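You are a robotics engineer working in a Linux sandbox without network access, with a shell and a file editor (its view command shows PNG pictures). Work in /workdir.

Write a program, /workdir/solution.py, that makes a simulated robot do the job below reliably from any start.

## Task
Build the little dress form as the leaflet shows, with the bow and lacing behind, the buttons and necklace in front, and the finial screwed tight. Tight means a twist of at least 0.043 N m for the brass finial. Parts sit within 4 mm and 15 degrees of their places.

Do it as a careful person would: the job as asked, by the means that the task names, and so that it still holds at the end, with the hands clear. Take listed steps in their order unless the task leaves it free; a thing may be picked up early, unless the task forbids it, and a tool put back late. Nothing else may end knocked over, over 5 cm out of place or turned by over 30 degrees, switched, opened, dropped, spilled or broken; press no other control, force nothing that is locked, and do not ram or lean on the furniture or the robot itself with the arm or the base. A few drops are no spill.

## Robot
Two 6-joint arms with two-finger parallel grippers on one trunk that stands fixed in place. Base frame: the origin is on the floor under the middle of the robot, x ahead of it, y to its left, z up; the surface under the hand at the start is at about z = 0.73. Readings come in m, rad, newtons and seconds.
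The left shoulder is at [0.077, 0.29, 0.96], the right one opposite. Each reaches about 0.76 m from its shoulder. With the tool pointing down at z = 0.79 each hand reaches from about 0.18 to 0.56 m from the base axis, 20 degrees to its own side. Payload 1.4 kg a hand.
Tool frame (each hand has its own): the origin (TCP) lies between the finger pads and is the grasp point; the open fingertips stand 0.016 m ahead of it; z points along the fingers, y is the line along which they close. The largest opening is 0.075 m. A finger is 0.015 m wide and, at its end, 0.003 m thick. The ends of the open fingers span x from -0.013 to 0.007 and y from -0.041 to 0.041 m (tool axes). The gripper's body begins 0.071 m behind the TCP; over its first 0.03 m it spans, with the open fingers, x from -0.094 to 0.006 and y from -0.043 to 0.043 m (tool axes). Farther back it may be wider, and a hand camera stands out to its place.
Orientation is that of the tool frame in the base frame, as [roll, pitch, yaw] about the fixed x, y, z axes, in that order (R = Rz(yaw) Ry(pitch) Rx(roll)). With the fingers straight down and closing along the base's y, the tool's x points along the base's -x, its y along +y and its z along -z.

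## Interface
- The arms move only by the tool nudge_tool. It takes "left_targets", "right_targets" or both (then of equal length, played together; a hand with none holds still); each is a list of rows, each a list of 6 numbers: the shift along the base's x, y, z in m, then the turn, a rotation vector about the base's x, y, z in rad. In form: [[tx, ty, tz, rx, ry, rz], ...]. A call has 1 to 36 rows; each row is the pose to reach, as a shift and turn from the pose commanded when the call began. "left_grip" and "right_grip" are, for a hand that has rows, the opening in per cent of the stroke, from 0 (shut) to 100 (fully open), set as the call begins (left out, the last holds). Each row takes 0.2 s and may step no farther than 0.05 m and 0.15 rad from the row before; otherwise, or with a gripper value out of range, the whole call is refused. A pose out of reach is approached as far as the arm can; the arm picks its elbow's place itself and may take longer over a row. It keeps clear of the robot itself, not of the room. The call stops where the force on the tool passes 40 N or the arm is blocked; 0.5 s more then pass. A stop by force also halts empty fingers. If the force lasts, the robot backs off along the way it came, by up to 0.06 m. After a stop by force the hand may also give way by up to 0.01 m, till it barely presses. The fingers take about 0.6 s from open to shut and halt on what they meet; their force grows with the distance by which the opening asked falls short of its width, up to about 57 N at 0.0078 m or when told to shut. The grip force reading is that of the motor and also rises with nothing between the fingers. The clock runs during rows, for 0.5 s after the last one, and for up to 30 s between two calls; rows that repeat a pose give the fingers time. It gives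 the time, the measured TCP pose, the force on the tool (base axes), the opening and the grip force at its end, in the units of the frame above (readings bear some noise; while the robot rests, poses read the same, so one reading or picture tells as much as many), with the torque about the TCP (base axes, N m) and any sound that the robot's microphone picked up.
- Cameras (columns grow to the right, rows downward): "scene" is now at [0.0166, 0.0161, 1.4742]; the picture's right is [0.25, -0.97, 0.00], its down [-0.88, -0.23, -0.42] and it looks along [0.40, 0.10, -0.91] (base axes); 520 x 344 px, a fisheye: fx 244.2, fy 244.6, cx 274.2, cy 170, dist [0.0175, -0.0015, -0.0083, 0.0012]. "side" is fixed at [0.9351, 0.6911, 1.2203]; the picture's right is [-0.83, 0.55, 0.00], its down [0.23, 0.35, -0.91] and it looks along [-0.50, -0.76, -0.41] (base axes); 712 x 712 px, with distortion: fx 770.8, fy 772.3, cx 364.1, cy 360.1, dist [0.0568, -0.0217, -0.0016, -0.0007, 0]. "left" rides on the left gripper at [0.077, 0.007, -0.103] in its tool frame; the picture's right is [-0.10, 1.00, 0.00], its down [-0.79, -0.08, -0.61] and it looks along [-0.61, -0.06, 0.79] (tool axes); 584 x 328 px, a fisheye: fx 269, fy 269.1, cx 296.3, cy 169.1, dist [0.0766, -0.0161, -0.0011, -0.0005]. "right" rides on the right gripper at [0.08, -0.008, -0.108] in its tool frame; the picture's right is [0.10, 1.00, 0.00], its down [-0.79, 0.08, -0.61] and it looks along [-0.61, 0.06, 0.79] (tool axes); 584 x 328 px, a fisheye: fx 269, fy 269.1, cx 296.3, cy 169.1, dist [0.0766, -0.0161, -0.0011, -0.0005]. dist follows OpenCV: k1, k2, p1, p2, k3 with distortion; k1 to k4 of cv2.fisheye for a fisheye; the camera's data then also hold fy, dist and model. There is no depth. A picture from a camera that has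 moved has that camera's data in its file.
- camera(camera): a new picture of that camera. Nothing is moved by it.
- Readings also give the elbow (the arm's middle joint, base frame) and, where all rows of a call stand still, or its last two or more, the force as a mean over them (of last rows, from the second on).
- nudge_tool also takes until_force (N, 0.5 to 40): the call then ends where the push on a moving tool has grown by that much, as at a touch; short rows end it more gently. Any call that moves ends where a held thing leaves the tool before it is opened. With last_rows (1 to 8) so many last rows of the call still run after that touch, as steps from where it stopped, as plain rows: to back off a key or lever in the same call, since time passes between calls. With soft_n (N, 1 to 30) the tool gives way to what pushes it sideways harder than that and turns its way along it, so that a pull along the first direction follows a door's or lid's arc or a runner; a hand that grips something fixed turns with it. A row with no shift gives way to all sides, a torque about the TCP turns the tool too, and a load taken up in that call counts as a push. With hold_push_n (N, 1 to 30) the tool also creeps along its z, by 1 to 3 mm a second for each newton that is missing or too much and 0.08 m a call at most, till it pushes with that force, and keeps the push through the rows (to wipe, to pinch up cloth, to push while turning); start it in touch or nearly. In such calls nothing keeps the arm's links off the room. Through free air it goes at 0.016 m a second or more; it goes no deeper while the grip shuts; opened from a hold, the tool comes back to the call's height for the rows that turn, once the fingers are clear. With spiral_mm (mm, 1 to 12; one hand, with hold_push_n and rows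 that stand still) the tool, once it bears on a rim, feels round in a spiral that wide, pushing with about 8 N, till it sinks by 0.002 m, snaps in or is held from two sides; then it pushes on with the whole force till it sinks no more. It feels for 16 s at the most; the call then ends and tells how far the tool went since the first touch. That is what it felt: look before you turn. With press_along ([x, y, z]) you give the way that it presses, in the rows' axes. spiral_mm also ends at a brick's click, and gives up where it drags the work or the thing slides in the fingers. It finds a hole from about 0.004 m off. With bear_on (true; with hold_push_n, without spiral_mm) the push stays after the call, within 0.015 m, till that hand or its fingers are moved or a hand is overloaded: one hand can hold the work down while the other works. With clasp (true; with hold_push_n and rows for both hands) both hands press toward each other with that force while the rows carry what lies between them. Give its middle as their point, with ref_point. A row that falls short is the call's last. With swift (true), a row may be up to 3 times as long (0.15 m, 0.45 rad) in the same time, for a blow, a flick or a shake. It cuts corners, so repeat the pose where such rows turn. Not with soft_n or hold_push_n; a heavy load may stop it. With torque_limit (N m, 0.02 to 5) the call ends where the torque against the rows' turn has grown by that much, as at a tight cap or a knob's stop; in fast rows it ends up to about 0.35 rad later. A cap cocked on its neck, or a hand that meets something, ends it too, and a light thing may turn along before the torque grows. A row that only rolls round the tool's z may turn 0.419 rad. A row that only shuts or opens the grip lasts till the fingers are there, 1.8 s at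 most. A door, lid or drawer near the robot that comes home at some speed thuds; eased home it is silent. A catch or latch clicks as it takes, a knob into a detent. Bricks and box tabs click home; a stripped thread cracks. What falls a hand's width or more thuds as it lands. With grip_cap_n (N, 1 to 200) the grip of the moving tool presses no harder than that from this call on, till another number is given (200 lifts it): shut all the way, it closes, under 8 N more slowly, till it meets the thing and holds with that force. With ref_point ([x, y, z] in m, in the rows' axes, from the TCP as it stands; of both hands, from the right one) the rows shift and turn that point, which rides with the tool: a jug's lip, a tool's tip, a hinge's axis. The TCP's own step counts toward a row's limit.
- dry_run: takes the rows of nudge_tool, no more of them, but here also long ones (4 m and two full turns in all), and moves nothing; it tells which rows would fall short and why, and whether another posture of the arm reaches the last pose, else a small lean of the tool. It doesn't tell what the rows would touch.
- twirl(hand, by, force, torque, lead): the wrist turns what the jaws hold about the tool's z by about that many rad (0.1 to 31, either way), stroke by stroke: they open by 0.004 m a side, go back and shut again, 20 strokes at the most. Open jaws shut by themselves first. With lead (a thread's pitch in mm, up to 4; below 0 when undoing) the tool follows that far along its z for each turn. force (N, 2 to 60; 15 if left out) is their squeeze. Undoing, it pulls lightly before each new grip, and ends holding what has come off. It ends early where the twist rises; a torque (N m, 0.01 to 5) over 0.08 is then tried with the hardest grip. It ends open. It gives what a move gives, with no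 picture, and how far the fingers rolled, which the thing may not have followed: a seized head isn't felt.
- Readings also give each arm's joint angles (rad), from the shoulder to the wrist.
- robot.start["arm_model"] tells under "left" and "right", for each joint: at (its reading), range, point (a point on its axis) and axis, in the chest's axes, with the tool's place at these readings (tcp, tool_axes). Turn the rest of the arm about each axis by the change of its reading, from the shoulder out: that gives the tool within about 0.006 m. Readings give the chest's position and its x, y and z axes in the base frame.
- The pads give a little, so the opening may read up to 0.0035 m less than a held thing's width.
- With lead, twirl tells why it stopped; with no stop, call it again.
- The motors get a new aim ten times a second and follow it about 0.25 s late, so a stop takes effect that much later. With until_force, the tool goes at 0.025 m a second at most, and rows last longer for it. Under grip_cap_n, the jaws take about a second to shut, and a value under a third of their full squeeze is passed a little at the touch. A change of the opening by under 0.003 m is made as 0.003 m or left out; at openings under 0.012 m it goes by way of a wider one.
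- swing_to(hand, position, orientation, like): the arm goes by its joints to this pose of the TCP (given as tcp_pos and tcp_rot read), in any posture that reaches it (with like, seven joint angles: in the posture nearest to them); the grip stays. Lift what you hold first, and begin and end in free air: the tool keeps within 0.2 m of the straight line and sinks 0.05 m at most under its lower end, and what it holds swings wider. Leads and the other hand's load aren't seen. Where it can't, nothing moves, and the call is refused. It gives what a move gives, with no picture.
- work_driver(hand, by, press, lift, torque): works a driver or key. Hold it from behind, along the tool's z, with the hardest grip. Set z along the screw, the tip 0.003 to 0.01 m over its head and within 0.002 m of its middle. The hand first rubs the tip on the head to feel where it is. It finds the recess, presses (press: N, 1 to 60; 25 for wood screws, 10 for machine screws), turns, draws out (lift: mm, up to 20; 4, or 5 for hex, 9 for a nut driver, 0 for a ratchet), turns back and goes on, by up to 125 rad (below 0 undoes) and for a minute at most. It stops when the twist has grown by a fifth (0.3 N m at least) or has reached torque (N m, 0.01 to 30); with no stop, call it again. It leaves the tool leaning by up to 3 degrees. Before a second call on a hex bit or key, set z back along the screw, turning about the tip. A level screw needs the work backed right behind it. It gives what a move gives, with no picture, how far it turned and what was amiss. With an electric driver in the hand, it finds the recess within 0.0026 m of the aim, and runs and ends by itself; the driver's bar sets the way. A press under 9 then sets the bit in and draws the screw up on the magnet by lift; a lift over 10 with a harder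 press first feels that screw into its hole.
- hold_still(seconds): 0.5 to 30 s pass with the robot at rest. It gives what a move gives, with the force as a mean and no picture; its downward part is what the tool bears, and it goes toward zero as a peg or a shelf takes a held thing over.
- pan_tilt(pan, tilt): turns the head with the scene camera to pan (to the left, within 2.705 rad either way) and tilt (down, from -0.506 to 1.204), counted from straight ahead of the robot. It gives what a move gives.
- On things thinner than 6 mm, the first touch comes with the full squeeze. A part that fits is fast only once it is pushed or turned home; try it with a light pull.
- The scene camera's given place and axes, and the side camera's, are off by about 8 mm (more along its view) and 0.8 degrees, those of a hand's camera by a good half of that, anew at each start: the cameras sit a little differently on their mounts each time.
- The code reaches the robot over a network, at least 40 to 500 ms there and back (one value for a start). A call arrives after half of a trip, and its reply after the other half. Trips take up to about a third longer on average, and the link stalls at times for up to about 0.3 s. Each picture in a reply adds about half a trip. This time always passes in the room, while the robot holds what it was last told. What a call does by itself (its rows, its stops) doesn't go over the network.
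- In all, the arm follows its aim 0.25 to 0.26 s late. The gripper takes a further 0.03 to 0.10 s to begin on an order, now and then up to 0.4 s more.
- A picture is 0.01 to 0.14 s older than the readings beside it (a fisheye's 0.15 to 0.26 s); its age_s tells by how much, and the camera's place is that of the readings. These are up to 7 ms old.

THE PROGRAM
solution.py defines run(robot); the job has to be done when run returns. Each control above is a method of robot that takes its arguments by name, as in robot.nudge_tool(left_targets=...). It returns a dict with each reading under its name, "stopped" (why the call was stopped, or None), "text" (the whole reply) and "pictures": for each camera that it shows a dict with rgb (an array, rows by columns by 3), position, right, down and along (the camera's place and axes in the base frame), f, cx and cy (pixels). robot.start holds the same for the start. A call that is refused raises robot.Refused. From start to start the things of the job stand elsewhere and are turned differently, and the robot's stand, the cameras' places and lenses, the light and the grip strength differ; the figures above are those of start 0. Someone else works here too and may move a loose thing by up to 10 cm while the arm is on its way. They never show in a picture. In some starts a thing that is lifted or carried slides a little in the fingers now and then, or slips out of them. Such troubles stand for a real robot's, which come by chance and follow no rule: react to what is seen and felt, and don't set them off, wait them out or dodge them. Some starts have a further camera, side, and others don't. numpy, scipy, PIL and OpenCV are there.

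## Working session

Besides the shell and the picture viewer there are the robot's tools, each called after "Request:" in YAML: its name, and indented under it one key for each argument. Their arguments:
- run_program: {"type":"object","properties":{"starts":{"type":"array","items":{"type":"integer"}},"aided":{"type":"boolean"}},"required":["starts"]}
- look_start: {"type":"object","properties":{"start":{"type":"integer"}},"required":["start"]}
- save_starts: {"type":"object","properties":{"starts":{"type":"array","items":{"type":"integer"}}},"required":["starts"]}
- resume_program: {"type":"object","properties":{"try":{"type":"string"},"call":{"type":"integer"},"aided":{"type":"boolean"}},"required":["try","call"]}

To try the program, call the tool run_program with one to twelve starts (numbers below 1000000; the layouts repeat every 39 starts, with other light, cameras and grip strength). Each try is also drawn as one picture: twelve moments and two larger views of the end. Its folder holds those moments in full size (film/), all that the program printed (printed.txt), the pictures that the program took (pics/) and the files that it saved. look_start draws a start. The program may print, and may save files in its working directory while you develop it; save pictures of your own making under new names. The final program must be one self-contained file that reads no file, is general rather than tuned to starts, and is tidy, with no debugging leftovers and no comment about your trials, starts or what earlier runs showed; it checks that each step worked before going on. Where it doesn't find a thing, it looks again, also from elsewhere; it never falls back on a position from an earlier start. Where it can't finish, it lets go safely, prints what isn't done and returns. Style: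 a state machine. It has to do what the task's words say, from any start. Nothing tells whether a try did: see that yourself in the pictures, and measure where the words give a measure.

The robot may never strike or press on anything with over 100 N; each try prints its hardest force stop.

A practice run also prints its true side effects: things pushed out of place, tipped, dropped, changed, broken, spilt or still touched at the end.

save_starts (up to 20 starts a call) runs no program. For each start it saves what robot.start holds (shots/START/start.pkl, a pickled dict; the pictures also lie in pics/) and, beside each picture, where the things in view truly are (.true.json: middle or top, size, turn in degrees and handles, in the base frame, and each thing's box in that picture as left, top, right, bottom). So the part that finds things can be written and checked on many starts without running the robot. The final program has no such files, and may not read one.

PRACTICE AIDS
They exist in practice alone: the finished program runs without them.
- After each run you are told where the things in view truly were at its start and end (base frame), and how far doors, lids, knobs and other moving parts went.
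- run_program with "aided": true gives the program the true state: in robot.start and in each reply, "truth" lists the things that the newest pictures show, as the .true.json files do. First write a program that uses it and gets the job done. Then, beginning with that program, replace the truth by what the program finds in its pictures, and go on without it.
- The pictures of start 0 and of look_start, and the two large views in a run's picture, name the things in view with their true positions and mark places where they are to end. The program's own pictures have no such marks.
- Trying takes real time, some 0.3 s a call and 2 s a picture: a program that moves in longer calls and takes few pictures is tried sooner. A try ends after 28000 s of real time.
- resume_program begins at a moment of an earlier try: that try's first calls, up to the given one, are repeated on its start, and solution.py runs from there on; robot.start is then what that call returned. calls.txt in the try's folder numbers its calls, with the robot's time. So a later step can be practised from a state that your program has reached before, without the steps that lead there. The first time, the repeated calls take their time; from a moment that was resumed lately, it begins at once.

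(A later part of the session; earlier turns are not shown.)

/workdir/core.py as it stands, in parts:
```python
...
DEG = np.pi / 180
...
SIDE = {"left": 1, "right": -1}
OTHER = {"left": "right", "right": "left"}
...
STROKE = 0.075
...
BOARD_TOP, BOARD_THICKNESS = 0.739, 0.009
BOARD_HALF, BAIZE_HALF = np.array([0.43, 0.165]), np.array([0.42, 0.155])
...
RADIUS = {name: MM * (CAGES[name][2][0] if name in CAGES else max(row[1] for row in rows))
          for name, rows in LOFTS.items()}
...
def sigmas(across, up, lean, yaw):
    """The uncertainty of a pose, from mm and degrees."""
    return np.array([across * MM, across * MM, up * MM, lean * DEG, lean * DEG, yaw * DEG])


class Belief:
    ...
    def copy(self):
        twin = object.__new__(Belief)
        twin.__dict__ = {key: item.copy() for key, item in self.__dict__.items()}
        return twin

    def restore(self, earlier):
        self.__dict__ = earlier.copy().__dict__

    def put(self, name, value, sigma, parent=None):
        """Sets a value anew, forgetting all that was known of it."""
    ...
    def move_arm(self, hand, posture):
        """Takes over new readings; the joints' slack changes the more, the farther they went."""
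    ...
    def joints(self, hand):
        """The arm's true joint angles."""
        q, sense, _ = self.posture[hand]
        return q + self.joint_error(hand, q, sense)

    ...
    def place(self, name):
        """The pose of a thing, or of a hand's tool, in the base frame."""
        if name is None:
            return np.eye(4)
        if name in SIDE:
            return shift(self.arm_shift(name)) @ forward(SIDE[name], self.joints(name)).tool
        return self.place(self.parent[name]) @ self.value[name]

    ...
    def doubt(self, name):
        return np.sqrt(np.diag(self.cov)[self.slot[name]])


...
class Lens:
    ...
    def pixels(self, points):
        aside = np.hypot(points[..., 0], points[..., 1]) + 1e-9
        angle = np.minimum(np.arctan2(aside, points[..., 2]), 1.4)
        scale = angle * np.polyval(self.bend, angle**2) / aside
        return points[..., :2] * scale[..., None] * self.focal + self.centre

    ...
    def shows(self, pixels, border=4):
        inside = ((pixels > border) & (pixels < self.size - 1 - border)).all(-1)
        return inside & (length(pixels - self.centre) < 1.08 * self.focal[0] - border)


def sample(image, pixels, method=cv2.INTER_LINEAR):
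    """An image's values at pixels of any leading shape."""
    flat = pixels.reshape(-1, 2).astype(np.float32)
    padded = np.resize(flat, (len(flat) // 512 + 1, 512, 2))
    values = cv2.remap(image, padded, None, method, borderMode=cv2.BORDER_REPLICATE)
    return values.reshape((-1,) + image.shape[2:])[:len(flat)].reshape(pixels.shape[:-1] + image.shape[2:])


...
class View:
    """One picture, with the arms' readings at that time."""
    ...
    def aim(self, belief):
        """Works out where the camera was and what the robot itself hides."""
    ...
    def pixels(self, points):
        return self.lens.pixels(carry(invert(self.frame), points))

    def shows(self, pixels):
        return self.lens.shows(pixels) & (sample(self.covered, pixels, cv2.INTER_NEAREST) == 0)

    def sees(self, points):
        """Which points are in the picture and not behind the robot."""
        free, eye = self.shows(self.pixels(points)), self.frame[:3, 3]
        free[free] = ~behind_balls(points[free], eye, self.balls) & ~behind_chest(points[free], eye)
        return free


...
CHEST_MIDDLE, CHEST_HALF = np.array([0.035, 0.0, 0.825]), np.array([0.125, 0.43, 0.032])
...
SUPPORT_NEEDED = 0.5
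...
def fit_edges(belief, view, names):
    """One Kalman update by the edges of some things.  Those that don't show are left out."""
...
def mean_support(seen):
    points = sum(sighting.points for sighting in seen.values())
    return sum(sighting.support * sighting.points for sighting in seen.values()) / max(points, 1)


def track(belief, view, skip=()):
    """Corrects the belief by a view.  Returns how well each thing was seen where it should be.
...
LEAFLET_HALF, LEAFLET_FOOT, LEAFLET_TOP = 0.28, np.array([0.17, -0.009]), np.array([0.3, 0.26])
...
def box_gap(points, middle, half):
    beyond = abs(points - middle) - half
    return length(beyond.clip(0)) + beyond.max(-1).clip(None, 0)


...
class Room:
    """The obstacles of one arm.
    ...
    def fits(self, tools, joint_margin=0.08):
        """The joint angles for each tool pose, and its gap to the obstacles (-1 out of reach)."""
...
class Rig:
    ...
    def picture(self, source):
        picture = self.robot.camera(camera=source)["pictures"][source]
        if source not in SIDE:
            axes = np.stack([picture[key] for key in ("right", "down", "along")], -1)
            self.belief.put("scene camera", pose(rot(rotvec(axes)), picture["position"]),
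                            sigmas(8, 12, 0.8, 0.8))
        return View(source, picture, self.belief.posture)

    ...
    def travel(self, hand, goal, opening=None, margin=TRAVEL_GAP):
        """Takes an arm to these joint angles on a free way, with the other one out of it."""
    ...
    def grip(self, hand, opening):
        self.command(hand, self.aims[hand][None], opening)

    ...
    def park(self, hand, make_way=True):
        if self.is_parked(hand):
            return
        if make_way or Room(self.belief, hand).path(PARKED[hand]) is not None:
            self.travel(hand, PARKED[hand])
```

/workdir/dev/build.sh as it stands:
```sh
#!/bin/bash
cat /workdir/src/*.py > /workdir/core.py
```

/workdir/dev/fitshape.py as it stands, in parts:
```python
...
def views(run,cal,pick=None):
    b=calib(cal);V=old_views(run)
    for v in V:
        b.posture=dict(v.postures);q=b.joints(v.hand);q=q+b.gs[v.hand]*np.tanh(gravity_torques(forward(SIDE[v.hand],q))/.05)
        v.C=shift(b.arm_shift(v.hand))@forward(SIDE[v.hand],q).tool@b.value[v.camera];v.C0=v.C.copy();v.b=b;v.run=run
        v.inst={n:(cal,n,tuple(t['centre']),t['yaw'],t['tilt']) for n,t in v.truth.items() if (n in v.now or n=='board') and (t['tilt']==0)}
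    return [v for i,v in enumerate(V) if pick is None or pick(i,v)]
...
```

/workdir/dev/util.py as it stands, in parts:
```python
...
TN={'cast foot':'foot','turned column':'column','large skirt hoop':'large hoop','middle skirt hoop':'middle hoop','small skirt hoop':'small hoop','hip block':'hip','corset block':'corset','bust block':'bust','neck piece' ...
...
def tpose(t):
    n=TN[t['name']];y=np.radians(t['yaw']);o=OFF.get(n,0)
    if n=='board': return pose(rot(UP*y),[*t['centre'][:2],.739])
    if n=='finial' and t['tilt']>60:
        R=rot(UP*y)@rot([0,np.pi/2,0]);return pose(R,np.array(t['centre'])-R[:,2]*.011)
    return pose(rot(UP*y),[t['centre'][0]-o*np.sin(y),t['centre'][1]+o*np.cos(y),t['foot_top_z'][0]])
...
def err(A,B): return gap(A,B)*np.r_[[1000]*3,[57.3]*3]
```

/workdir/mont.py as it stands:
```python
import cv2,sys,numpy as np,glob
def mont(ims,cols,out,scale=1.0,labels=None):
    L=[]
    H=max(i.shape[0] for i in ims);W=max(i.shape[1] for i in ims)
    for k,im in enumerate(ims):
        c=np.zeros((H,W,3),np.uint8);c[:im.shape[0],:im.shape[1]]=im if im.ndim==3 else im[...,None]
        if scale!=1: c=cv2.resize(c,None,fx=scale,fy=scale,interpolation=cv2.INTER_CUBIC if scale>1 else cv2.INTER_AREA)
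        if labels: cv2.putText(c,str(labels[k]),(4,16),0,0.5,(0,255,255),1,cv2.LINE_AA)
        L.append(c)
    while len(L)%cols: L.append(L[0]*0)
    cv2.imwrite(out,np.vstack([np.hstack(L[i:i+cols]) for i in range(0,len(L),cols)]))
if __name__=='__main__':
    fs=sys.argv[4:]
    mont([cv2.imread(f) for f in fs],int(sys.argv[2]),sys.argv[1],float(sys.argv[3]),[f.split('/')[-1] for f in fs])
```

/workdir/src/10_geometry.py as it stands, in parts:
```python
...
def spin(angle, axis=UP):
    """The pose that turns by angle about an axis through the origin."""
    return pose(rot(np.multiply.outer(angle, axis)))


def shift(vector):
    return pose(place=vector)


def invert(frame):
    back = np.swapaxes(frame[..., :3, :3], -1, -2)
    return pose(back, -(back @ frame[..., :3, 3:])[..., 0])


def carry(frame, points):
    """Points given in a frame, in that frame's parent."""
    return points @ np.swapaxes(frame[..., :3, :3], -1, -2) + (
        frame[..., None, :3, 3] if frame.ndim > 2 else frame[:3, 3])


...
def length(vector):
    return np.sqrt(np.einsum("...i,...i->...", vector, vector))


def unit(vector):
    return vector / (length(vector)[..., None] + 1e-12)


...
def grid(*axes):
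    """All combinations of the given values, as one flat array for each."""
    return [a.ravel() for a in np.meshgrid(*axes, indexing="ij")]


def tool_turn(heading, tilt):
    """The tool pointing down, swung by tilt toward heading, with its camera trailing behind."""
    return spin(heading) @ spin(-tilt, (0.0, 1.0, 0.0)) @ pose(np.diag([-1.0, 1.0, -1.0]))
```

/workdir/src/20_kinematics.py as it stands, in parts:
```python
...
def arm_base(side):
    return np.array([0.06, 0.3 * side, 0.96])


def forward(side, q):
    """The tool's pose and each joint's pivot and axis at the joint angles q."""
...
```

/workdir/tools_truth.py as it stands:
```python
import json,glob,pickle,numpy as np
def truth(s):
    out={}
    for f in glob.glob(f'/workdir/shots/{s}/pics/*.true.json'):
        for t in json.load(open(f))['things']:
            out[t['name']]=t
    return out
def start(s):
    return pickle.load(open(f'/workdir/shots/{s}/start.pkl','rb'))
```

View /workdir/pics/a.png

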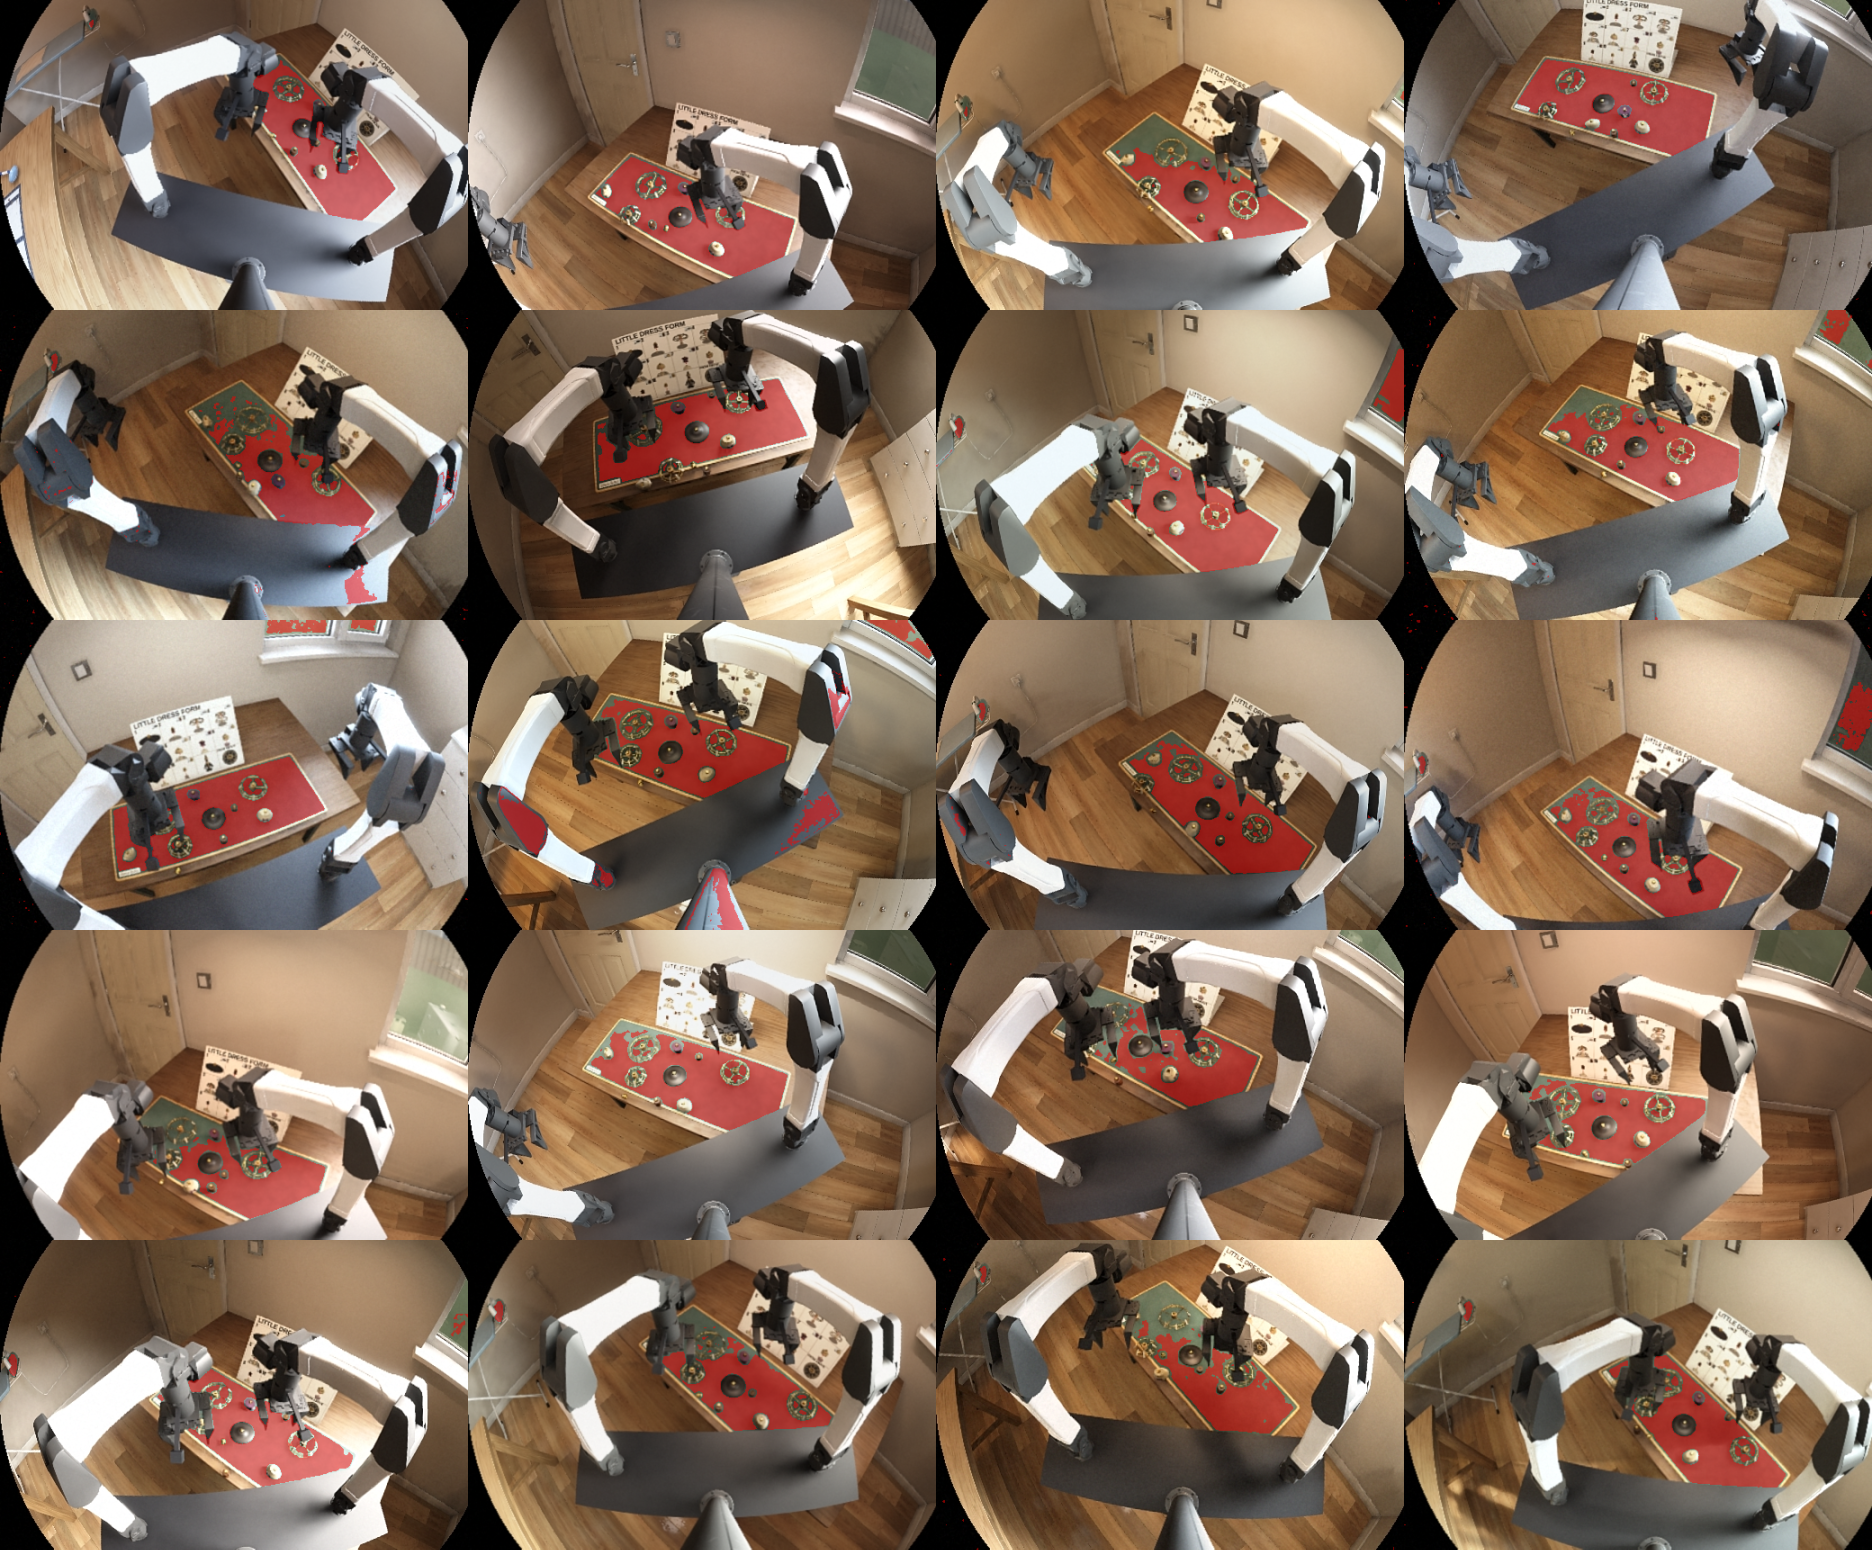

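```bash
cd /workdir; cat > src/55_search.py <<'E'
# ---------------------------------------------------------------------------------------
# Finding the board and the parts where nothing is known of their places.
# ---------------------------------------------------------------------------------------

def find_board(belief, view):
    """Sets the board on the most teal rectangle of the head's picture; tells if that fits."""
    cell, half = 0.006, 125
    x, y = np.meshgrid(*[np.arange(-half, half + 1) * cell] * 2)
    middle = np.array([0.45, 0.0, BOARD_TOP])
    points = np.stack([x, y, 0 * x], -1).reshape(-1, 3) + middle
    view.aim(belief)
    logs = np.log(sample(view.image, view.pixels(points)) + 10)
    teal = np.clip((logs[:, 1] - logs[:, 0] + 0.04) / 0.1, -1, 1) * view.sees(points)
    teal = teal.reshape(x.shape).astype(np.float32)
    size, best = tuple(int(2 * h / cell) | 1 for h in BAIZE_HALF), (0.0, None)
    for yaw in np.arange(-180, 0, 1.5) * DEG:
        turn = spin(yaw)[:2, :2]
        warp = np.c_[turn, half - turn @ (half, half)]
        turned = cv2.warpAffine(teal, warp, teal.shape, flags=cv2.INTER_LINEAR | cv2.WARP_INVERSE_MAP)
        _, score, _, spot = cv2.minMaxLoc(cv2.blur(turned, size, borderType=cv2.BORDER_CONSTANT))
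        if score > best[0]:
            best = score, shift(middle + np.r_[turn @ (np.array(spot) - half) * cell, 0]) @ spin(yaw)
    if best[0] < 0.1:
        return False
    belief.put("board", best[1], sigmas(20, 0.5, 0.03, 2.5))
    return mean_support(fit_edges(belief, view, ["board"])) > SUPPORT_NEEDED


def calibrate(belief, views):
    """Corrects the belief by the board in some views, in the order that fits them best."""
    best, best_support = None, 0.0
    random = np.random.default_rng(0)
    for attempt in range(8):
        trial = belief.copy()
        for index in random.permutation(len(views)):
            track(trial, views[index])
        support = np.mean([mean_support(fit_edges(at(trial, view), view, ["board"])) for view in views])
        if support > best_support:
            best, best_support = trial, support
        if attempt >= 2 and best_support > 0.85:
            break
    if best:
        belief.restore(at(best, views[-1]))
    return best_support


def at(belief, view):
    """A copy of the belief with the arms as they were in a view."""
    twin = belief.copy()
    for hand, posture in view.postures.items():
        twin.move_arm(hand, posture)
    return twin


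E
cat > src/75_views.py <<'E'
# ---------------------------------------------------------------------------------------
# Where to look from.
# ---------------------------------------------------------------------------------------

def work_top(belief, cell, rim=0.04):
    """Points on the board and round it that the robot's chest doesn't cover."""
    x, y = grid(*[np.arange(-half - rim, half + rim, cell) for half in BOARD_HALF])
    points = carry(belief.place("board"), np.c_[x, y, 0 * x][y < LEAFLET_FOOT[0]])
    return points[box_gap(points[:, :2], CHEST_MIDDLE[:2], CHEST_HALF[:2]) > 0.01]


def sight(belief, blank, tools, points):
    """How sharply the camera at each tool pose sees each point: 1 from 0.25 m, 0 if not at all."""
    frames = tools @ belief.value[blank.camera]
    rays = frames[:, None, :3, 3] - points
    shown = blank.shows(blank.lens.pixels(carry(invert(frames), points)))
    return shown * np.minimum(0.25 / length(rays), 1.3) ** 2, unit(rays)


def survey_views(belief, blanks, points, count, seed=0):
    """Hands and joint angles from which the points are seen well, each of them several times."""
    random, options = np.random.default_rng(seed), {}
    for hand, blank in blanks.items():
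        bearing, reach, z, swing, tilt = random.uniform(
            (-1.3, 0.18, 0.88, -1.3, -0.35), (1.3, 0.6, 1.0, 1.3, 0.8), (1500, 5)).T
        tools = (shift(arm_base(SIDE[hand]) * (1, 1, 0)) @ spin(bearing) @ shift(np.c_[reach, 0 * z, z])
                 @ tool_turn(swing, tilt[:, None][:, 0]))
        q, gaps = Room(belief, hand, STROKE, other=False).fits(tools, 0.2)
        sharpness, rays = sight(belief, blank, tools[gaps > 0.05], points)
        options[hand] = q[gaps > 0.05], sharpness * np.clip(2.5 * rays[..., 2] - 0.9, 0, 1)
    seen, chosen = np.zeros(len(points)), []
    for hand in (list(blanks) * count)[:count]:
        q, worth = options[hand]
        gains = (np.exp(-seen / 1.2) - np.exp(-(seen + worth) / 1.2)).sum(1)
        for earlier_hand, earlier in chosen:
            if earlier_hand == hand:
                gains *= np.minimum(length(q - earlier) / 0.9, 1)
        if gains.any():
            chosen.append((hand, q[np.argmax(gains)]))
            seen += worth[np.argmax(gains)]
    return sorted(chosen, key=lambda view: (view[0], view[1][0]))


E
sed -i 's/tool_turn(swing, tilt\[:, None\]\[:, 0\])/tool_turn(swing, tilt)/' src/75_views.py
cd dev; bash build.sh; cat >> util.py <<'E'
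class Fake:
    def __init__(s,st): s.start=st
    def camera(s,camera): return s.start
E
cat > t_head.py <<'E'
from util import *
from tools_truth import truth,start
for s in range(39):
    rig=Rig(Fake(start(s)));t0=time.time();v=rig.picture('scene');ok=find_board(rig.belief,v);T=truth(s);t1=time.time()
    if 'teal project board' in T and 'board' in rig.belief.value:
        print(s,ok,err(tpose(T['teal project board']),rig.belief.value['board'])[[0,1,5]],rig.belief.doubt('board')[[0,1]]*1000,round(t1-t0,2),end=' ')
    if s%6==0:
        bl={h:rig.picture(h) for h in SIDE}
        for x in bl.values(): x.aim(rig.belief)
        P=work_top(rig.belief,.03);V=survey_views(rig.belief,bl,P,10);print(round(time.time()-t1,2),end='')
        for h,q in V:
            T=forward(SIDE[h],q).tool;print('\n     ',h,T[:3,3],T[:3,2],q,end='')
    print()
E
export OMP_NUM_THREADS=1 OPENBLAS_NUM_THREADS=1; python t_head.py
```

```text
0 True [-2.82 -1.81 -0.1 ] [8.73 9.76] 0.51 0.21
      left [0.51 0.19 0.9 ] [ 0.13  0.04 -0.99] [0.22 0.86 0.89 1.27 1.64 0.49]
      left [0.51 0.2  0.93] [ 0.11 -0.22 -0.97] [ 0.23  0.78  0.91  1.29  1.38 -0.88]
      left [0.46 0.15 0.94] [ 0.28 -0.25 -0.93] [ 0.34  0.41  1.48  0.9   1.43 -0.37]
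      left [ 0.42 -0.03  0.9 ] [ 0.22 -0.2  -0.95] [ 0.73  0.79  1.05  1.01  1.57 -0.01]
      left [0.28 0.04 0.99] [ 0.24 -0.2  -0.95] [0.87 0.16 1.61 1.06 1.62 0.16]
      right [ 0.29 -0.42  0.91] [-0.28 -0.   -0.96] [-0.36  0.37  1.75  1.3   1.67 -0.35]
      right [ 0.37 -0.31  0.91] [-0.16  0.11 -0.98] [-0.13  0.5   1.52  1.3   1.48  0.47]
      right [ 0.27 -0.24  0.94] [-0.05  0.05 -1.  ] [ 0.1  -0.06  2.05  1.2   1.52  0.81]
      right [ 0.47 -0.18  0.96] [ 0.19 -0.2  -0.96] [0.29 0.57 1.14 1.31 1.82 1.09]
      right [ 0.35 -0.2   0.89] [-0.01 -0.3  -0.95] [ 0.58  0.42  1.78  1.13  1.82 -0.93]
1 True [ 7.24 -1.64  0.65] [7.69 9.88] 0.26 
2 True [-0.44 10.51  0.4 ] [8.07 9.26] 0.23 
3 True [-5.87  0.02  0.18] [15.53 15.61] 0.26 
4 True [ -5.39 -11.32   0.04] [ 8.14 10.  ] 0.25 
5 True [ 2.17 -2.48 -0.3 ] [8.13 9.45] 0.26 
0.22
      left [0.51 0.2  0.93] [ 0.11 -0.22 -0.97] [ 0.23  0.78  0.91  1.29  1.38 -0.88]
      left [0.6  0.19 0.89] [ 0.5   0.18 -0.85] [0.25 0.86 1.   0.81 1.87 0.52]
      left [0.46 0.15 0.94] [ 0.28 -0.25 -0.93] [ 0.34  0.41  1.48  0.9   1.43 -0.37]
      left [ 0.42 -0.03  0.9 ] [ 0.22 -0.2  -0.95] [ 0.73  0.79  1.05  1.01  1.57 -0.01]
      left [ 0.33 -0.06  0.92] [ 0.19 -0.01 -0.98] [0.91 0.71 1.09 1.21 1.72 0.86]
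      right [ 0.31 -0.42  0.91] [ 0.13  0.05 -0.99] [-0.41  0.11  1.99  0.94  1.48 -0.75]
      right [ 0.36 -0.26  0.91] [-0.11  0.2  -0.97] [-0.08  0.35  1.75  1.17  1.38  0.96]
      right [ 0.28 -0.3   0.89] [-0.2   0.01 -0.98] [-0.02  0.23  2.    1.11  1.56  0.04]
      right [ 0.51 -0.08  0.91] [ 0.34 -0.14 -0.93] [0.48 0.84 0.89 1.16 1.86 0.83]
      right [ 0.35 -0.2   0.89] [-0.01 -0.3  -0.95] [ 0.58  0.42  1.78  1.13  1.82 -0.93]
7 True [ -3.56 -11.71   0.55] [ 8.32 10.51] 0.4 
8 True [3.5  0.68 0.27] [8.07 9.2 ] 0.28 
9 True [-16.02   8.     0.42] [ 8.47 11.27] 0.26 
10 True [ 0.41 -4.09 -0.16] [7.66 9.58] 0.28 
11 True [ -6.24 -10.59   0.18] [8.3 9.4] 0.26 
12 True [-5.17 -3.77 -0.4 ] [ 9.04 10.09] 0.24 0.22
      left [0.46 0.28 0.93] [ 0.3  -0.16 -0.94] [ 0.05  0.37  1.56  0.9   1.42 -0.42]
      left [0.47 0.27 0.93] [ 0.01 -0.02 -1.  ] [ 0.16  0.64  1.16  1.33  1.55 -1.07]
      left [0.51 0.19 0.9 ] [ 0.13  0.04 -0.99] [0.22 0.86 0.89 1.27 1.64 0.49]
      left [0.58 0.21 0.92] [ 0.63  0.13 -0.77] [0.24 0.58 1.4  0.52 1.85 0.35]
      left [0.36 0.06 0.94] [ 0.05 -0.04 -1.  ] [ 0.68  0.57  1.25  1.25  1.57 -0.07]
      right [ 0.31 -0.23  0.89] [-0.32  0.04 -0.95] [0.17 0.47 1.73 1.25 1.48 0.29]
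      right [ 0.22 -0.18  0.94] [ 0.02 -0.01 -1.  ] [ 0.51 -0.18  2.13  1.18  1.59  0.84]
      right [ 0.49 -0.04  0.91] [ 0.18  0.27 -0.95] [ 0.54  0.84  0.91  1.09  1.43 -0.42]
      right [ 0.37 -0.06  0.9 ] [-0.08  0.03 -1.  ] [0.55 0.64 1.31 1.24 1.5  0.93]
      right [ 0.38 -0.12  0.89] [ 0.03 -0.18 -0.98] [ 0.68  0.55  1.52  1.16  1.73 -1.05]
13 True [14.9   0.3  -0.85] [8.24 9.39] 0.43 
14 True [-4.2  -8.28  0.19] [ 8.15 10.25] 0.31 
15 True [ 1.34 -0.93  0.24] [15.61 15.6 ] 0.24 
16 True [-9.37  1.97  0.2 ] [7.68 9.42] 0.27 
17 True [-4.28  3.53  0.18] [9.34 9.84] 0.24 
18 True [ 2.47  7.24 -0.07] [8.85 9.45] 0.28 0.22
      left [0.41 0.25 0.92] [ 0.26 -0.29 -0.92] [ 0.09  0.18  1.88  0.78  1.3  -0.7 ]
      left [0.48 0.24 0.93] [ 0.44  0.05 -0.9 ] [0.16 0.35 1.62 0.73 1.7  0.26]
      left [0.51 0.19 0.9 ] [ 0.13  0.04 -0.99] [0.22 0.86 0.89 1.27 1.64 0.49]
      left [0.51 0.2  0.93] [ 0.11 -0.22 -0.97] [ 0.23  0.78  0.91  1.29  1.38 -0.88]
      left [0.36 0.06 0.94] [ 0.05 -0.04 -1.  ] [ 0.68  0.57  1.25  1.25  1.57 -0.07]
      right [ 0.25 -0.37  0.89] [-0.12  0.09 -0.99] [-0.41  0.12  2.13  1.05  1.54  0.2 ]
      right [ 0.31 -0.23  0.89] [-0.32  0.04 -0.95] [0.17 0.47 1.73 1.25 1.48 0.29]
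      right [ 0.22 -0.18  0.94] [ 0.02 -0.01 -1.  ] [ 0.51 -0.18  2.13  1.18  1.59  0.84]
      right [ 0.37 -0.06  0.9 ] [-0.08  0.03 -1.  ] [0.55 0.64 1.31 1.24 1.5  0.93]
      right [ 0.38 -0.12  0.89] [ 0.03 -0.18 -0.98] [ 0.68  0.55  1.52  1.16  1.73 -1.05]
19 True [-21.07 -24.08  -0.13] [15.7  15.65] 0.3 
20 True [-5.49  1.05 -0.5 ] [ 8.18 10.18] 0.43 
21 True [ 2.75 -6.45 -0.55] [8.35 9.32] 0.3 
22 True [ 1.85  5.33 -0.05] [8.15 9.23] 0.24 
23 True [-28.56 -15.56   0.45] [15.52 15.64] 0.23 
24 True [13.33  2.    0.39] [9.33 9.41] 0.2 0.19
      left [0.46 0.28 0.93] [ 0.3  -0.16 -0.94] [ 0.05  0.37  1.56  0.9   1.42 -0.42]
      left [0.51 0.19 0.9 ] [ 0.13  0.04 -0.99] [0.22 0.86 0.89 1.27 1.64 0.49]
      left [0.51 0.2  0.93] [ 0.11 -0.22 -0.97] [ 0.23  0.78  0.91  1.29  1.38 -0.88]
      left [0.36 0.06 0.94] [ 0.05 -0.04 -1.  ] [ 0.68  0.57  1.25  1.25  1.57 -0.07]
      left [ 0.28 -0.02  0.88] [ 0.09 -0.03 -1.  ] [0.93 0.54 1.51 1.02 1.63 0.64]
      right [ 0.34 -0.24  0.91] [ 0.09 -0.09 -0.99] [0.14 0.12 1.98 0.97 1.67 0.94]
      right [ 0.31 -0.23  0.89] [-0.32  0.04 -0.95] [0.17 0.47 1.73 1.25 1.48 0.29]
      right [ 0.5  -0.    0.92] [ 0.12  0.44 -0.89] [ 0.55  0.9   0.76  1.13  1.25 -0.71]
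      right [ 0.37 -0.06  0.9 ] [-0.08  0.03 -1.  ] [0.55 0.64 1.31 1.24 1.5  0.93]
      right [ 0.38 -0.12  0.89] [ 0.03 -0.18 -0.98] [ 0.68  0.55  1.52  1.16  1.73 -1.05]
25 True [12.03 -1.45  0.28] [9.   9.84] 0.22 
26 True [-0.19  6.43 -0.12] [8.05 9.3 ] 0.24 
27 True [ 1.26  8.44 -0.04] [7.73 9.79] 0.26 
28 True [-4.54  5.49  0.32] [8.28 9.34] 0.38 
29 True [ -1.71 -10.8   -0.41] [ 8.66 10.61] 0.24 
30 True [-23.5  -20.3    0.16] [15.7 15.8] 0.22 0.17
      left [0.51 0.19 0.9 ] [ 0.13  0.04 -0.99] [0.22 0.86 0.89 1.27 1.64 0.49]
      left [0.51 0.2  0.93] [ 0.11 -0.22 -0.97] [ 0.23  0.78  0.91  1.29  1.38 -0.88]
      left [0.38 0.18 0.91] [ 0.08 -0.1  -0.99] [ 0.38  0.33  1.71  0.99  1.51 -0.5 ]
      left [0.36 0.06 0.94] [ 0.05 -0.04 -1.  ] [ 0.68  0.57  1.25  1.25  1.57 -0.07]
      left [ 0.33 -0.06  0.92] [ 0.19 -0.01 -0.98] [0.91 0.71 1.09 1.21 1.72 0.86]
      right [ 0.15 -0.56  0.88] [-0.27  0.17 -0.95] [-1.08  0.48  1.73  1.22  1.73 -0.48]
      right [ 0.26 -0.34  0.94] [-0.22  0.07 -0.97] [-0.24  0.12  1.93  1.31  1.56  0.06]
      right [ 0.28 -0.18  0.9 ] [-0.21  0.22 -0.95] [0.18 0.22 2.02 1.08 1.32 0.96]
      right [ 0.37 -0.06  0.9 ] [-0.08  0.03 -1.  ] [0.55 0.64 1.31 1.24 1.5  0.93]
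      right [ 0.38 -0.12  0.89] [ 0.03 -0.18 -0.98] [ 0.68  0.55  1.52  1.16  1.73 -1.05]
31 True [ 6.25  5.37 -1.1 ] [8.48 9.22] 0.23 
32 True [-47.79 -57.48   0.7 ] [15.57 15.83] 0.22 
33 True [10.66 27.65  0.94] [15.7  16.01] 0.21 
34 True [-10.72 -29.37  -0.41] [15.72 15.58] 0.24 
35 True [ 5.47 -3.27 -0.23] [7.71 9.46] 0.23 
36 True [-11.93   1.02   0.04] [8.49 9.34] 0.27 0.2
      left [0.46 0.28 0.93] [ 0.3  -0.16 -0.94] [ 0.05  0.37  1.56  0.9   1.42 -0.42]
      left [0.47 0.27 0.93] [ 0.01 -0.02 -1.  ] [ 0.16  0.64  1.16  1.33  1.55 -1.07]
      left [0.51 0.19 0.9 ] [ 0.13  0.04 -0.99] [0.22 0.86 0.89 1.27 1.64 0.49]
      left [0.58 0.21 0.92] [ 0.63  0.13 -0.77] [0.24 0.58 1.4  0.52 1.85 0.35]
      left [0.36 0.06 0.94] [ 0.05 -0.04 -1.  ] [ 0.68  0.57  1.25  1.25  1.57 -0.07]
      right [ 0.31 -0.23  0.89] [-0.32  0.04 -0.95] [0.17 0.47 1.73 1.25 1.48 0.29]
      right [ 0.22 -0.18  0.94] [ 0.02 -0.01 -1.  ] [ 0.51 -0.18  2.13  1.18  1.59  0.84]
      right [ 0.49 -0.04  0.91] [ 0.18  0.27 -0.95] [ 0.54  0.84  0.91  1.09  1.43 -0.42]
      right [ 0.37 -0.06  0.9 ] [-0.08  0.03 -1.  ] [0.55 0.64 1.31 1.24 1.5  0.93]
      right [ 0.38 -0.12  0.89] [ 0.03 -0.18 -0.98] [ 0.68  0.55  1.52  1.16  1.73 -1.05]
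37 True [-19.33 -19.38  -0.6 ] [15.82 15.62] 0.26 
38 True [ -9.87 -20.43  -0.33] [15.72 15.64] 0.29 
```

```bash
cd /workdir; cat > dev/build.sh <<'E'
#!/bin/bash
# build.sh [tail ...]: core.py from src; with tails also a logging solution.py
cd /workdir; cat src/*.py > core.py
if [ $# -gt 0 ]; then (cd dev; cat ../core.py logged.py "$@") > solution.py; fi
E
cat > dev/logged.py <<'E'

import pickle as _pickle, time as _time, traceback as _traceback
np.set_printoptions(precision=1,suppress=True,linewidth=190)
class Logged:
    def __init__(s,robot):
        s._r=robot;s.start=robot.start;s.Refused=robot.Refused;s._f=open('log.pkl','wb');s.n=0;s.truth={};s._put('start',{},robot.start)
    def _put(s,name,k,r):
        _pickle.dump((name,k,r),s._f);s._f.flush();s.last=r
        for t in r.get('truth',[]) or []: s.truth[t['name']]=t
    def __getattr__(s,name):
        def call(**k):
            r=getattr(s._r,name)(**k);s.n+=1;s._put(name,k,r);return r
        return call
E
cat > dev/x_survey.py <<'E'
def run(robot):
    robot=Logged(robot);rig=Rig(robot);b=rig.belief
    robot.pan_tilt(pan=-0.15,tilt=1.0)
    print(find_board(b,rig.picture('scene')))
    for h in SIDE:
        rig.park(h);rig.grip(h,STROKE)
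    print(find_board(b,rig.picture('scene')),b.doubt('board')*1000)
    blanks={h:View(h,robot.start['pictures'][h],b.posture) for h in SIDE}
    for v in blanks.values(): v.aim(b)
    views=[]
    for h,q in survey_views(b,blanks,work_top(b,.03),10):
        rig.park(OTHER[h]);rig.travel(h,q,margin=.03);views.append(rig.picture(h))
        print(h,rig.reading['t'],(b.joints(h)-q)*57.3)
    print('support',calibrate(b,views),b.value['left'][:6]*57.3,b.value['right'][:6]*57.3)
E
bash dev/build.sh x_survey.py
```

```text
(no output)
```

Request:
run_program:
  starts: [0,1]
  aided: true

```text
start 0: the program ran to its end; ended at 48 s after 28 calls; force stops 0; side effects: none; picture: runs/023_start0/film.png
truly, at the start (base frame, m): cast foot middle [0.509, -0.085, 0.752], turned -135.0 degrees; turned column middle [0.39, -0.062, 0.759], turned -11.0 degrees; large skirt hoop middle [0.697, 0.003, 0.755], turned -120.0 degrees; middle skirt hoop middle [0.428, -0.272, 0.755], turned -155.0 degrees; small skirt hoop middle [0.554, 0.12, 0.755], turned -47.0 degrees; hip block middle [0.337, -0.172, 0.758], turned 25.0 degrees; corset block middle [0.621, -0.132, 0.76], turned -160.0 degrees; bust block middle [0.725, 0.186, 0.761], turned 100.0 degrees; neck piece middle [0.45, -0.147, 0.752], turned -54.0 degrees; brass finial middle [0.441, 0.023, 0.748], turned -105.0 degrees; teal project board middle [0.53, -0.106, 0.734], turned -135.0 degrees
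truly, at the end (base frame, m): cast foot middle [0.509, -0.085, 0.752], turned -135.0 degrees; turned column middle [0.39, -0.062, 0.759], turned -11.0 degrees; large skirt hoop middle [0.697, 0.003, 0.755], turned -120.0 degrees; middle skirt hoop middle [0.428, -0.272, 0.755], turned -155.0 degrees; small skirt hoop middle [0.554, 0.12, 0.755], turned -47.0 degrees; hip block middle [0.337, -0.172, 0.758], turned 25.0 degrees; corset block middle [0.621, -0.132, 0.76], turned -160.0 degrees; bust block middle [0.725, 0.186, 0.761], turned 100.0 degrees; neck piece middle [0.45, -0.147, 0.752], turned -54.0 degrees; brass finial middle [0.441, 0.023, 0.748], turned -105.0 degrees; teal project board middle [0.53, -0.106, 0.734], turned -135.0 degrees; dress form leaflet middle [0.721, -0.297, 0.863], turned -135.0 degrees
True
True [ 8.   9.5  0.5  0.5  0.5 13. ]
left 14.8 [-0.  -0.6  0.8 -0.3 -0.2 -0.4]
left 18.3 [ 0.   0.2  0.2 -0.5  0.5  0.5]
left 21.8 [-0.  -0.2  0.3 -0.4 -0.2 -0.4]
left 24.7 [ 0.2 -0.2  0.  -0.2  0.1  0.5]
left 27.4 [ 0.  -0.2  0.2 -0.3 -0.  -0.2]
right 34.8 [ 0.  -0.1  0.5 -0.4 -0.3 -0.2]
right 37.3 [-0.1  0.4 -0.4  0.2 -0.4  0.1]
right 40.1 [ 0.2 -0.3  0.1  0.   0.4  0.6]
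right 43.5 [-0.2 -0.  -0.4  0.2 -0.3 -0.3]
right 48.0 [ 0.2  0.2 -0.1 -0.1 -0.   0.1]
support 0.9009493431198734 [-0.2 -0.5  0.1 -0.6  0.8  0.7] [-0.4 -0.1 -0.1 -3.9 -0.2  0.2]

start 1: the program ran to its end; ended at 51 s after 28 calls; force stops 0; side effects: none; picture: runs/023_start1/film.png
truly, at the start (base frame, m): cast foot middle [0.42, -0.05, 0.752], turned -90.0 degrees; turned column middle [0.337, -0.096, 0.759], turned -5.0 degrees; large skirt hoop middle [0.49, 0.145, 0.755], turned -75.0 degrees; middle skirt hoop middle [0.54, -0.28, 0.755], turned 168.0 degrees; small skirt hoop middle [0.355, 0.1, 0.755], turned -60.0 degrees; hip block middle [0.347, -0.161, 0.758], turned 135.0 degrees; corset block middle [0.532, -0.004, 0.76], turned -115.0 degrees; bust block middle [0.36, 0.275, 0.761], turned 175.0 degrees; neck piece middle [0.538, -0.153, 0.752], turned 31.0 degrees; brass finial middle [0.265, 0.0, 0.739], turned -34.0 degrees; teal project board middle [0.45, -0.05, 0.734], turned -90.0 degrees; dress form leaflet middle [0.72, -0.05, 0.863], turned -90.0 degrees
truly, at the end (base frame, m): cast foot middle [0.42, -0.05, 0.752], turned -90.0 degrees; turned column middle [0.337, -0.096, 0.759], turned -5.0 degrees; large skirt hoop middle [0.49, 0.145, 0.755], turned -75.0 degrees; middle skirt hoop middle [0.54, -0.28, 0.755], turned 168.0 degrees; small skirt hoop middle [0.355, 0.1, 0.755], turned -60.0 degrees; hip block middle [0.347, -0.161, 0.758], turned 135.0 degrees; corset block middle [0.532, -0.004, 0.76], turned -115.0 degrees; bust block middle [0.36, 0.275, 0.761], turned 175.0 degrees; neck piece middle [0.538, -0.153, 0.752], turned 31.0 degrees; brass finial middle [0.265, 0.0, 0.739], turned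 -34.0 degrees; teal project board middle [0.45, -0.05, 0.734], turned -90.0 degrees; dress form leaflet middle [0.72, -0.05, 0.863], turned -90.0 degrees
True
True [ 7.7  9.4  0.5  0.5  0.5 13.1]
left 15.5 [-0.1 -0.2  0.3 -0.1  0.   0.1]
left 18.6 [-0.2  0.5 -0.4  0.2 -0.1 -0.3]
left 21.6 [ 0.1  0.  -0.1  0.   0.  -0.1]
left 24.5 [-0.1 -0.1  0.3 -0.2  0.2  0.5]
left 27.8 [ 0.   0.1 -0.4  0.4 -0.1  0.3]
right 36.1 [ 0.1 -0.4  0.7 -0.3 -0.   0. ]
right 41.2 [ 0.1  0.3 -0.2  0.2 -0.1  0.1]
right 44.5 [-0.1 -0.1  0.   0.   0.1 -0.1]
right 47.2 [-0.2  0.  -0.  -0.2 -0.2 -0.3]
right 50.2 [-0.  -0.6  1.  -0.4  0.   0.1]
support 0.9525427163190283 [-0.2 -0.2 -0.1 -0.1  1.2  3.2] [ 0.5 -0.1 -0.5 -5.3  1.6  2.3]
```

```bash
cd /workdir/dev; cat > t_lay.py <<'E'
from util import *
from tools_truth import truth,start
for s in range(39):
    T={TN[k]:t for k,t in truth(s).items() if k in TN};F=tpose(T['foot']);B=F@shift([0,.03,0]);o=''
    for n,t in T.items():
        if n=='board': continue
        p=carry(invert(B),np.array(t['centre']))
        if n=='finial': o+=f" fin({p[0]*1000:.0f},{p[1]*1000:.0f},t{t['tilt']:.0f})"
        elif t['tilt']>1 or p[1]<-.165: o+=f" {n}({p[1]*1000:.0f},t{t['tilt']:.0f})"
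        if n!='foot' and length(p[:2]-[0,-.03])-RADIUS[n]<.07: o+=f" NEAR:{n}{(length(p[:2]-[0,-.03])-RADIUS[n])*1000:.0f}"
    print(s,T['foot']['centre'][:2],round(T['foot']['yaw']),o)
E
python t_lay.py
```

```text
0 [0.509, -0.085] -135  fin(-28,-154,t90)
1 [0.42, -0.05] -90  fin(-50,-185,t90)
2 [0.473, -0.045] -135  fin(-18,-104,t90) NEAR:finial68
3 [0.438, -0.085] -135  hip(-165,t0) fin(-59,-143,t90)
4 [0.376, -0.06] -135  fin(-81,-189,t90)
5 [0.474, -0.12] -135  column(-187,t0) fin(-65,-115,t0)
6 [0.509, -0.085] -135  NEAR:bust69 fin(-73,-183,t90)
7 [0.438, -0.156] -135  column(-183,t0) hip(-183,t16) fin(-35,-137,t90)
8 [0.412, -0.036] -135  fin(-59,-140,t90)
9 [0.467, -0.031] -135  fin(-25,-103,t90) NEAR:finial68
10 [0.42, -0.05] -90  column(-189,t0) bust(-181,t18) fin(-42,-155,t90)
11 [0.474, 0.021] -135  fin(-28,-147,t90)
12 [0.472, 0.034] -135  fin(-41,-159,t90)
13 [0.474, -0.12] -135  fin(-117,-190,t90)
14 [0.438, -0.085] -135  fin(-51,-186,t90)
15 [0.368, -0.156] -135  fin(-41,-152,t90)
16 [0.411, -0.051] -91  fin(-178,-182,t90)
17 [0.404, -0.112] -134  fin(-22,-160,t90)
18 [0.41, -0.03] -135  fin(-55,-181,t90)
19 [0.368, -0.085] -135  column(-190,t0) hip(-182,t13) fin(-19,-137,t90)
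20 [0.438, -0.085] -135  fin(-133,-190,t90)
21 [0.43, -0.002] -135  fin(-61,-136,t90)
22 [0.475, 0.039] -134  fin(-21,-120,t90)
23 [0.403, -0.12] -135  hip(-181,t14) fin(-129,-187,t90)
24 [0.438, -0.014] -135  NEAR:neck67 fin(-121,-191,t90)
25 [0.438, -0.085] -135  fin(-179,-182,t90)
26 [0.474, -0.05] -135  fin(-151,-189,t90)
27 [0.405, -0.068] -90  fin(-166,-178,t98)
28 [0.474, 0.021] -135  column(-191,t0) fin(-56,-134,t90)
29 [0.403, -0.05] -135  NEAR:column65 hip(-180,t17) fin(-65,-115,t0)
30 [0.368, -0.085] -135  fin(-37,-144,t90)
31 [0.446, -0.067] -134  fin(-30,-111,t90)
32 [0.403, -0.05] -135  column(-191,t0) fin(-33,-104,t90)
33 [0.403, -0.05] -135  fin(-37,-178,t90)
34 [0.363, -0.068] -135  NEAR:neck65 fin(-61,-143,t90)
35 [0.42, -0.05] -90  fin(-20,-182,t90)
36 [0.474, 0.021] -135  hip(-174,t21) NEAR:neck63 fin(-65,-115,t0)
37 [0.403, -0.05] -135  fin(-18,-182,t90)
38 [0.403, -0.05] -135  column(-185,t0) fin(-39,-159,t90)
```

```bash
cd /workdir; sed -i "/print(h,rig.reading/d; s/^    print(find_board(b,rig.picture('scene')))/    find_board(b,rig.picture('scene'))/" dev/x_survey.py; bash dev/build.sh x_survey.py
```

```text
(no output)
```

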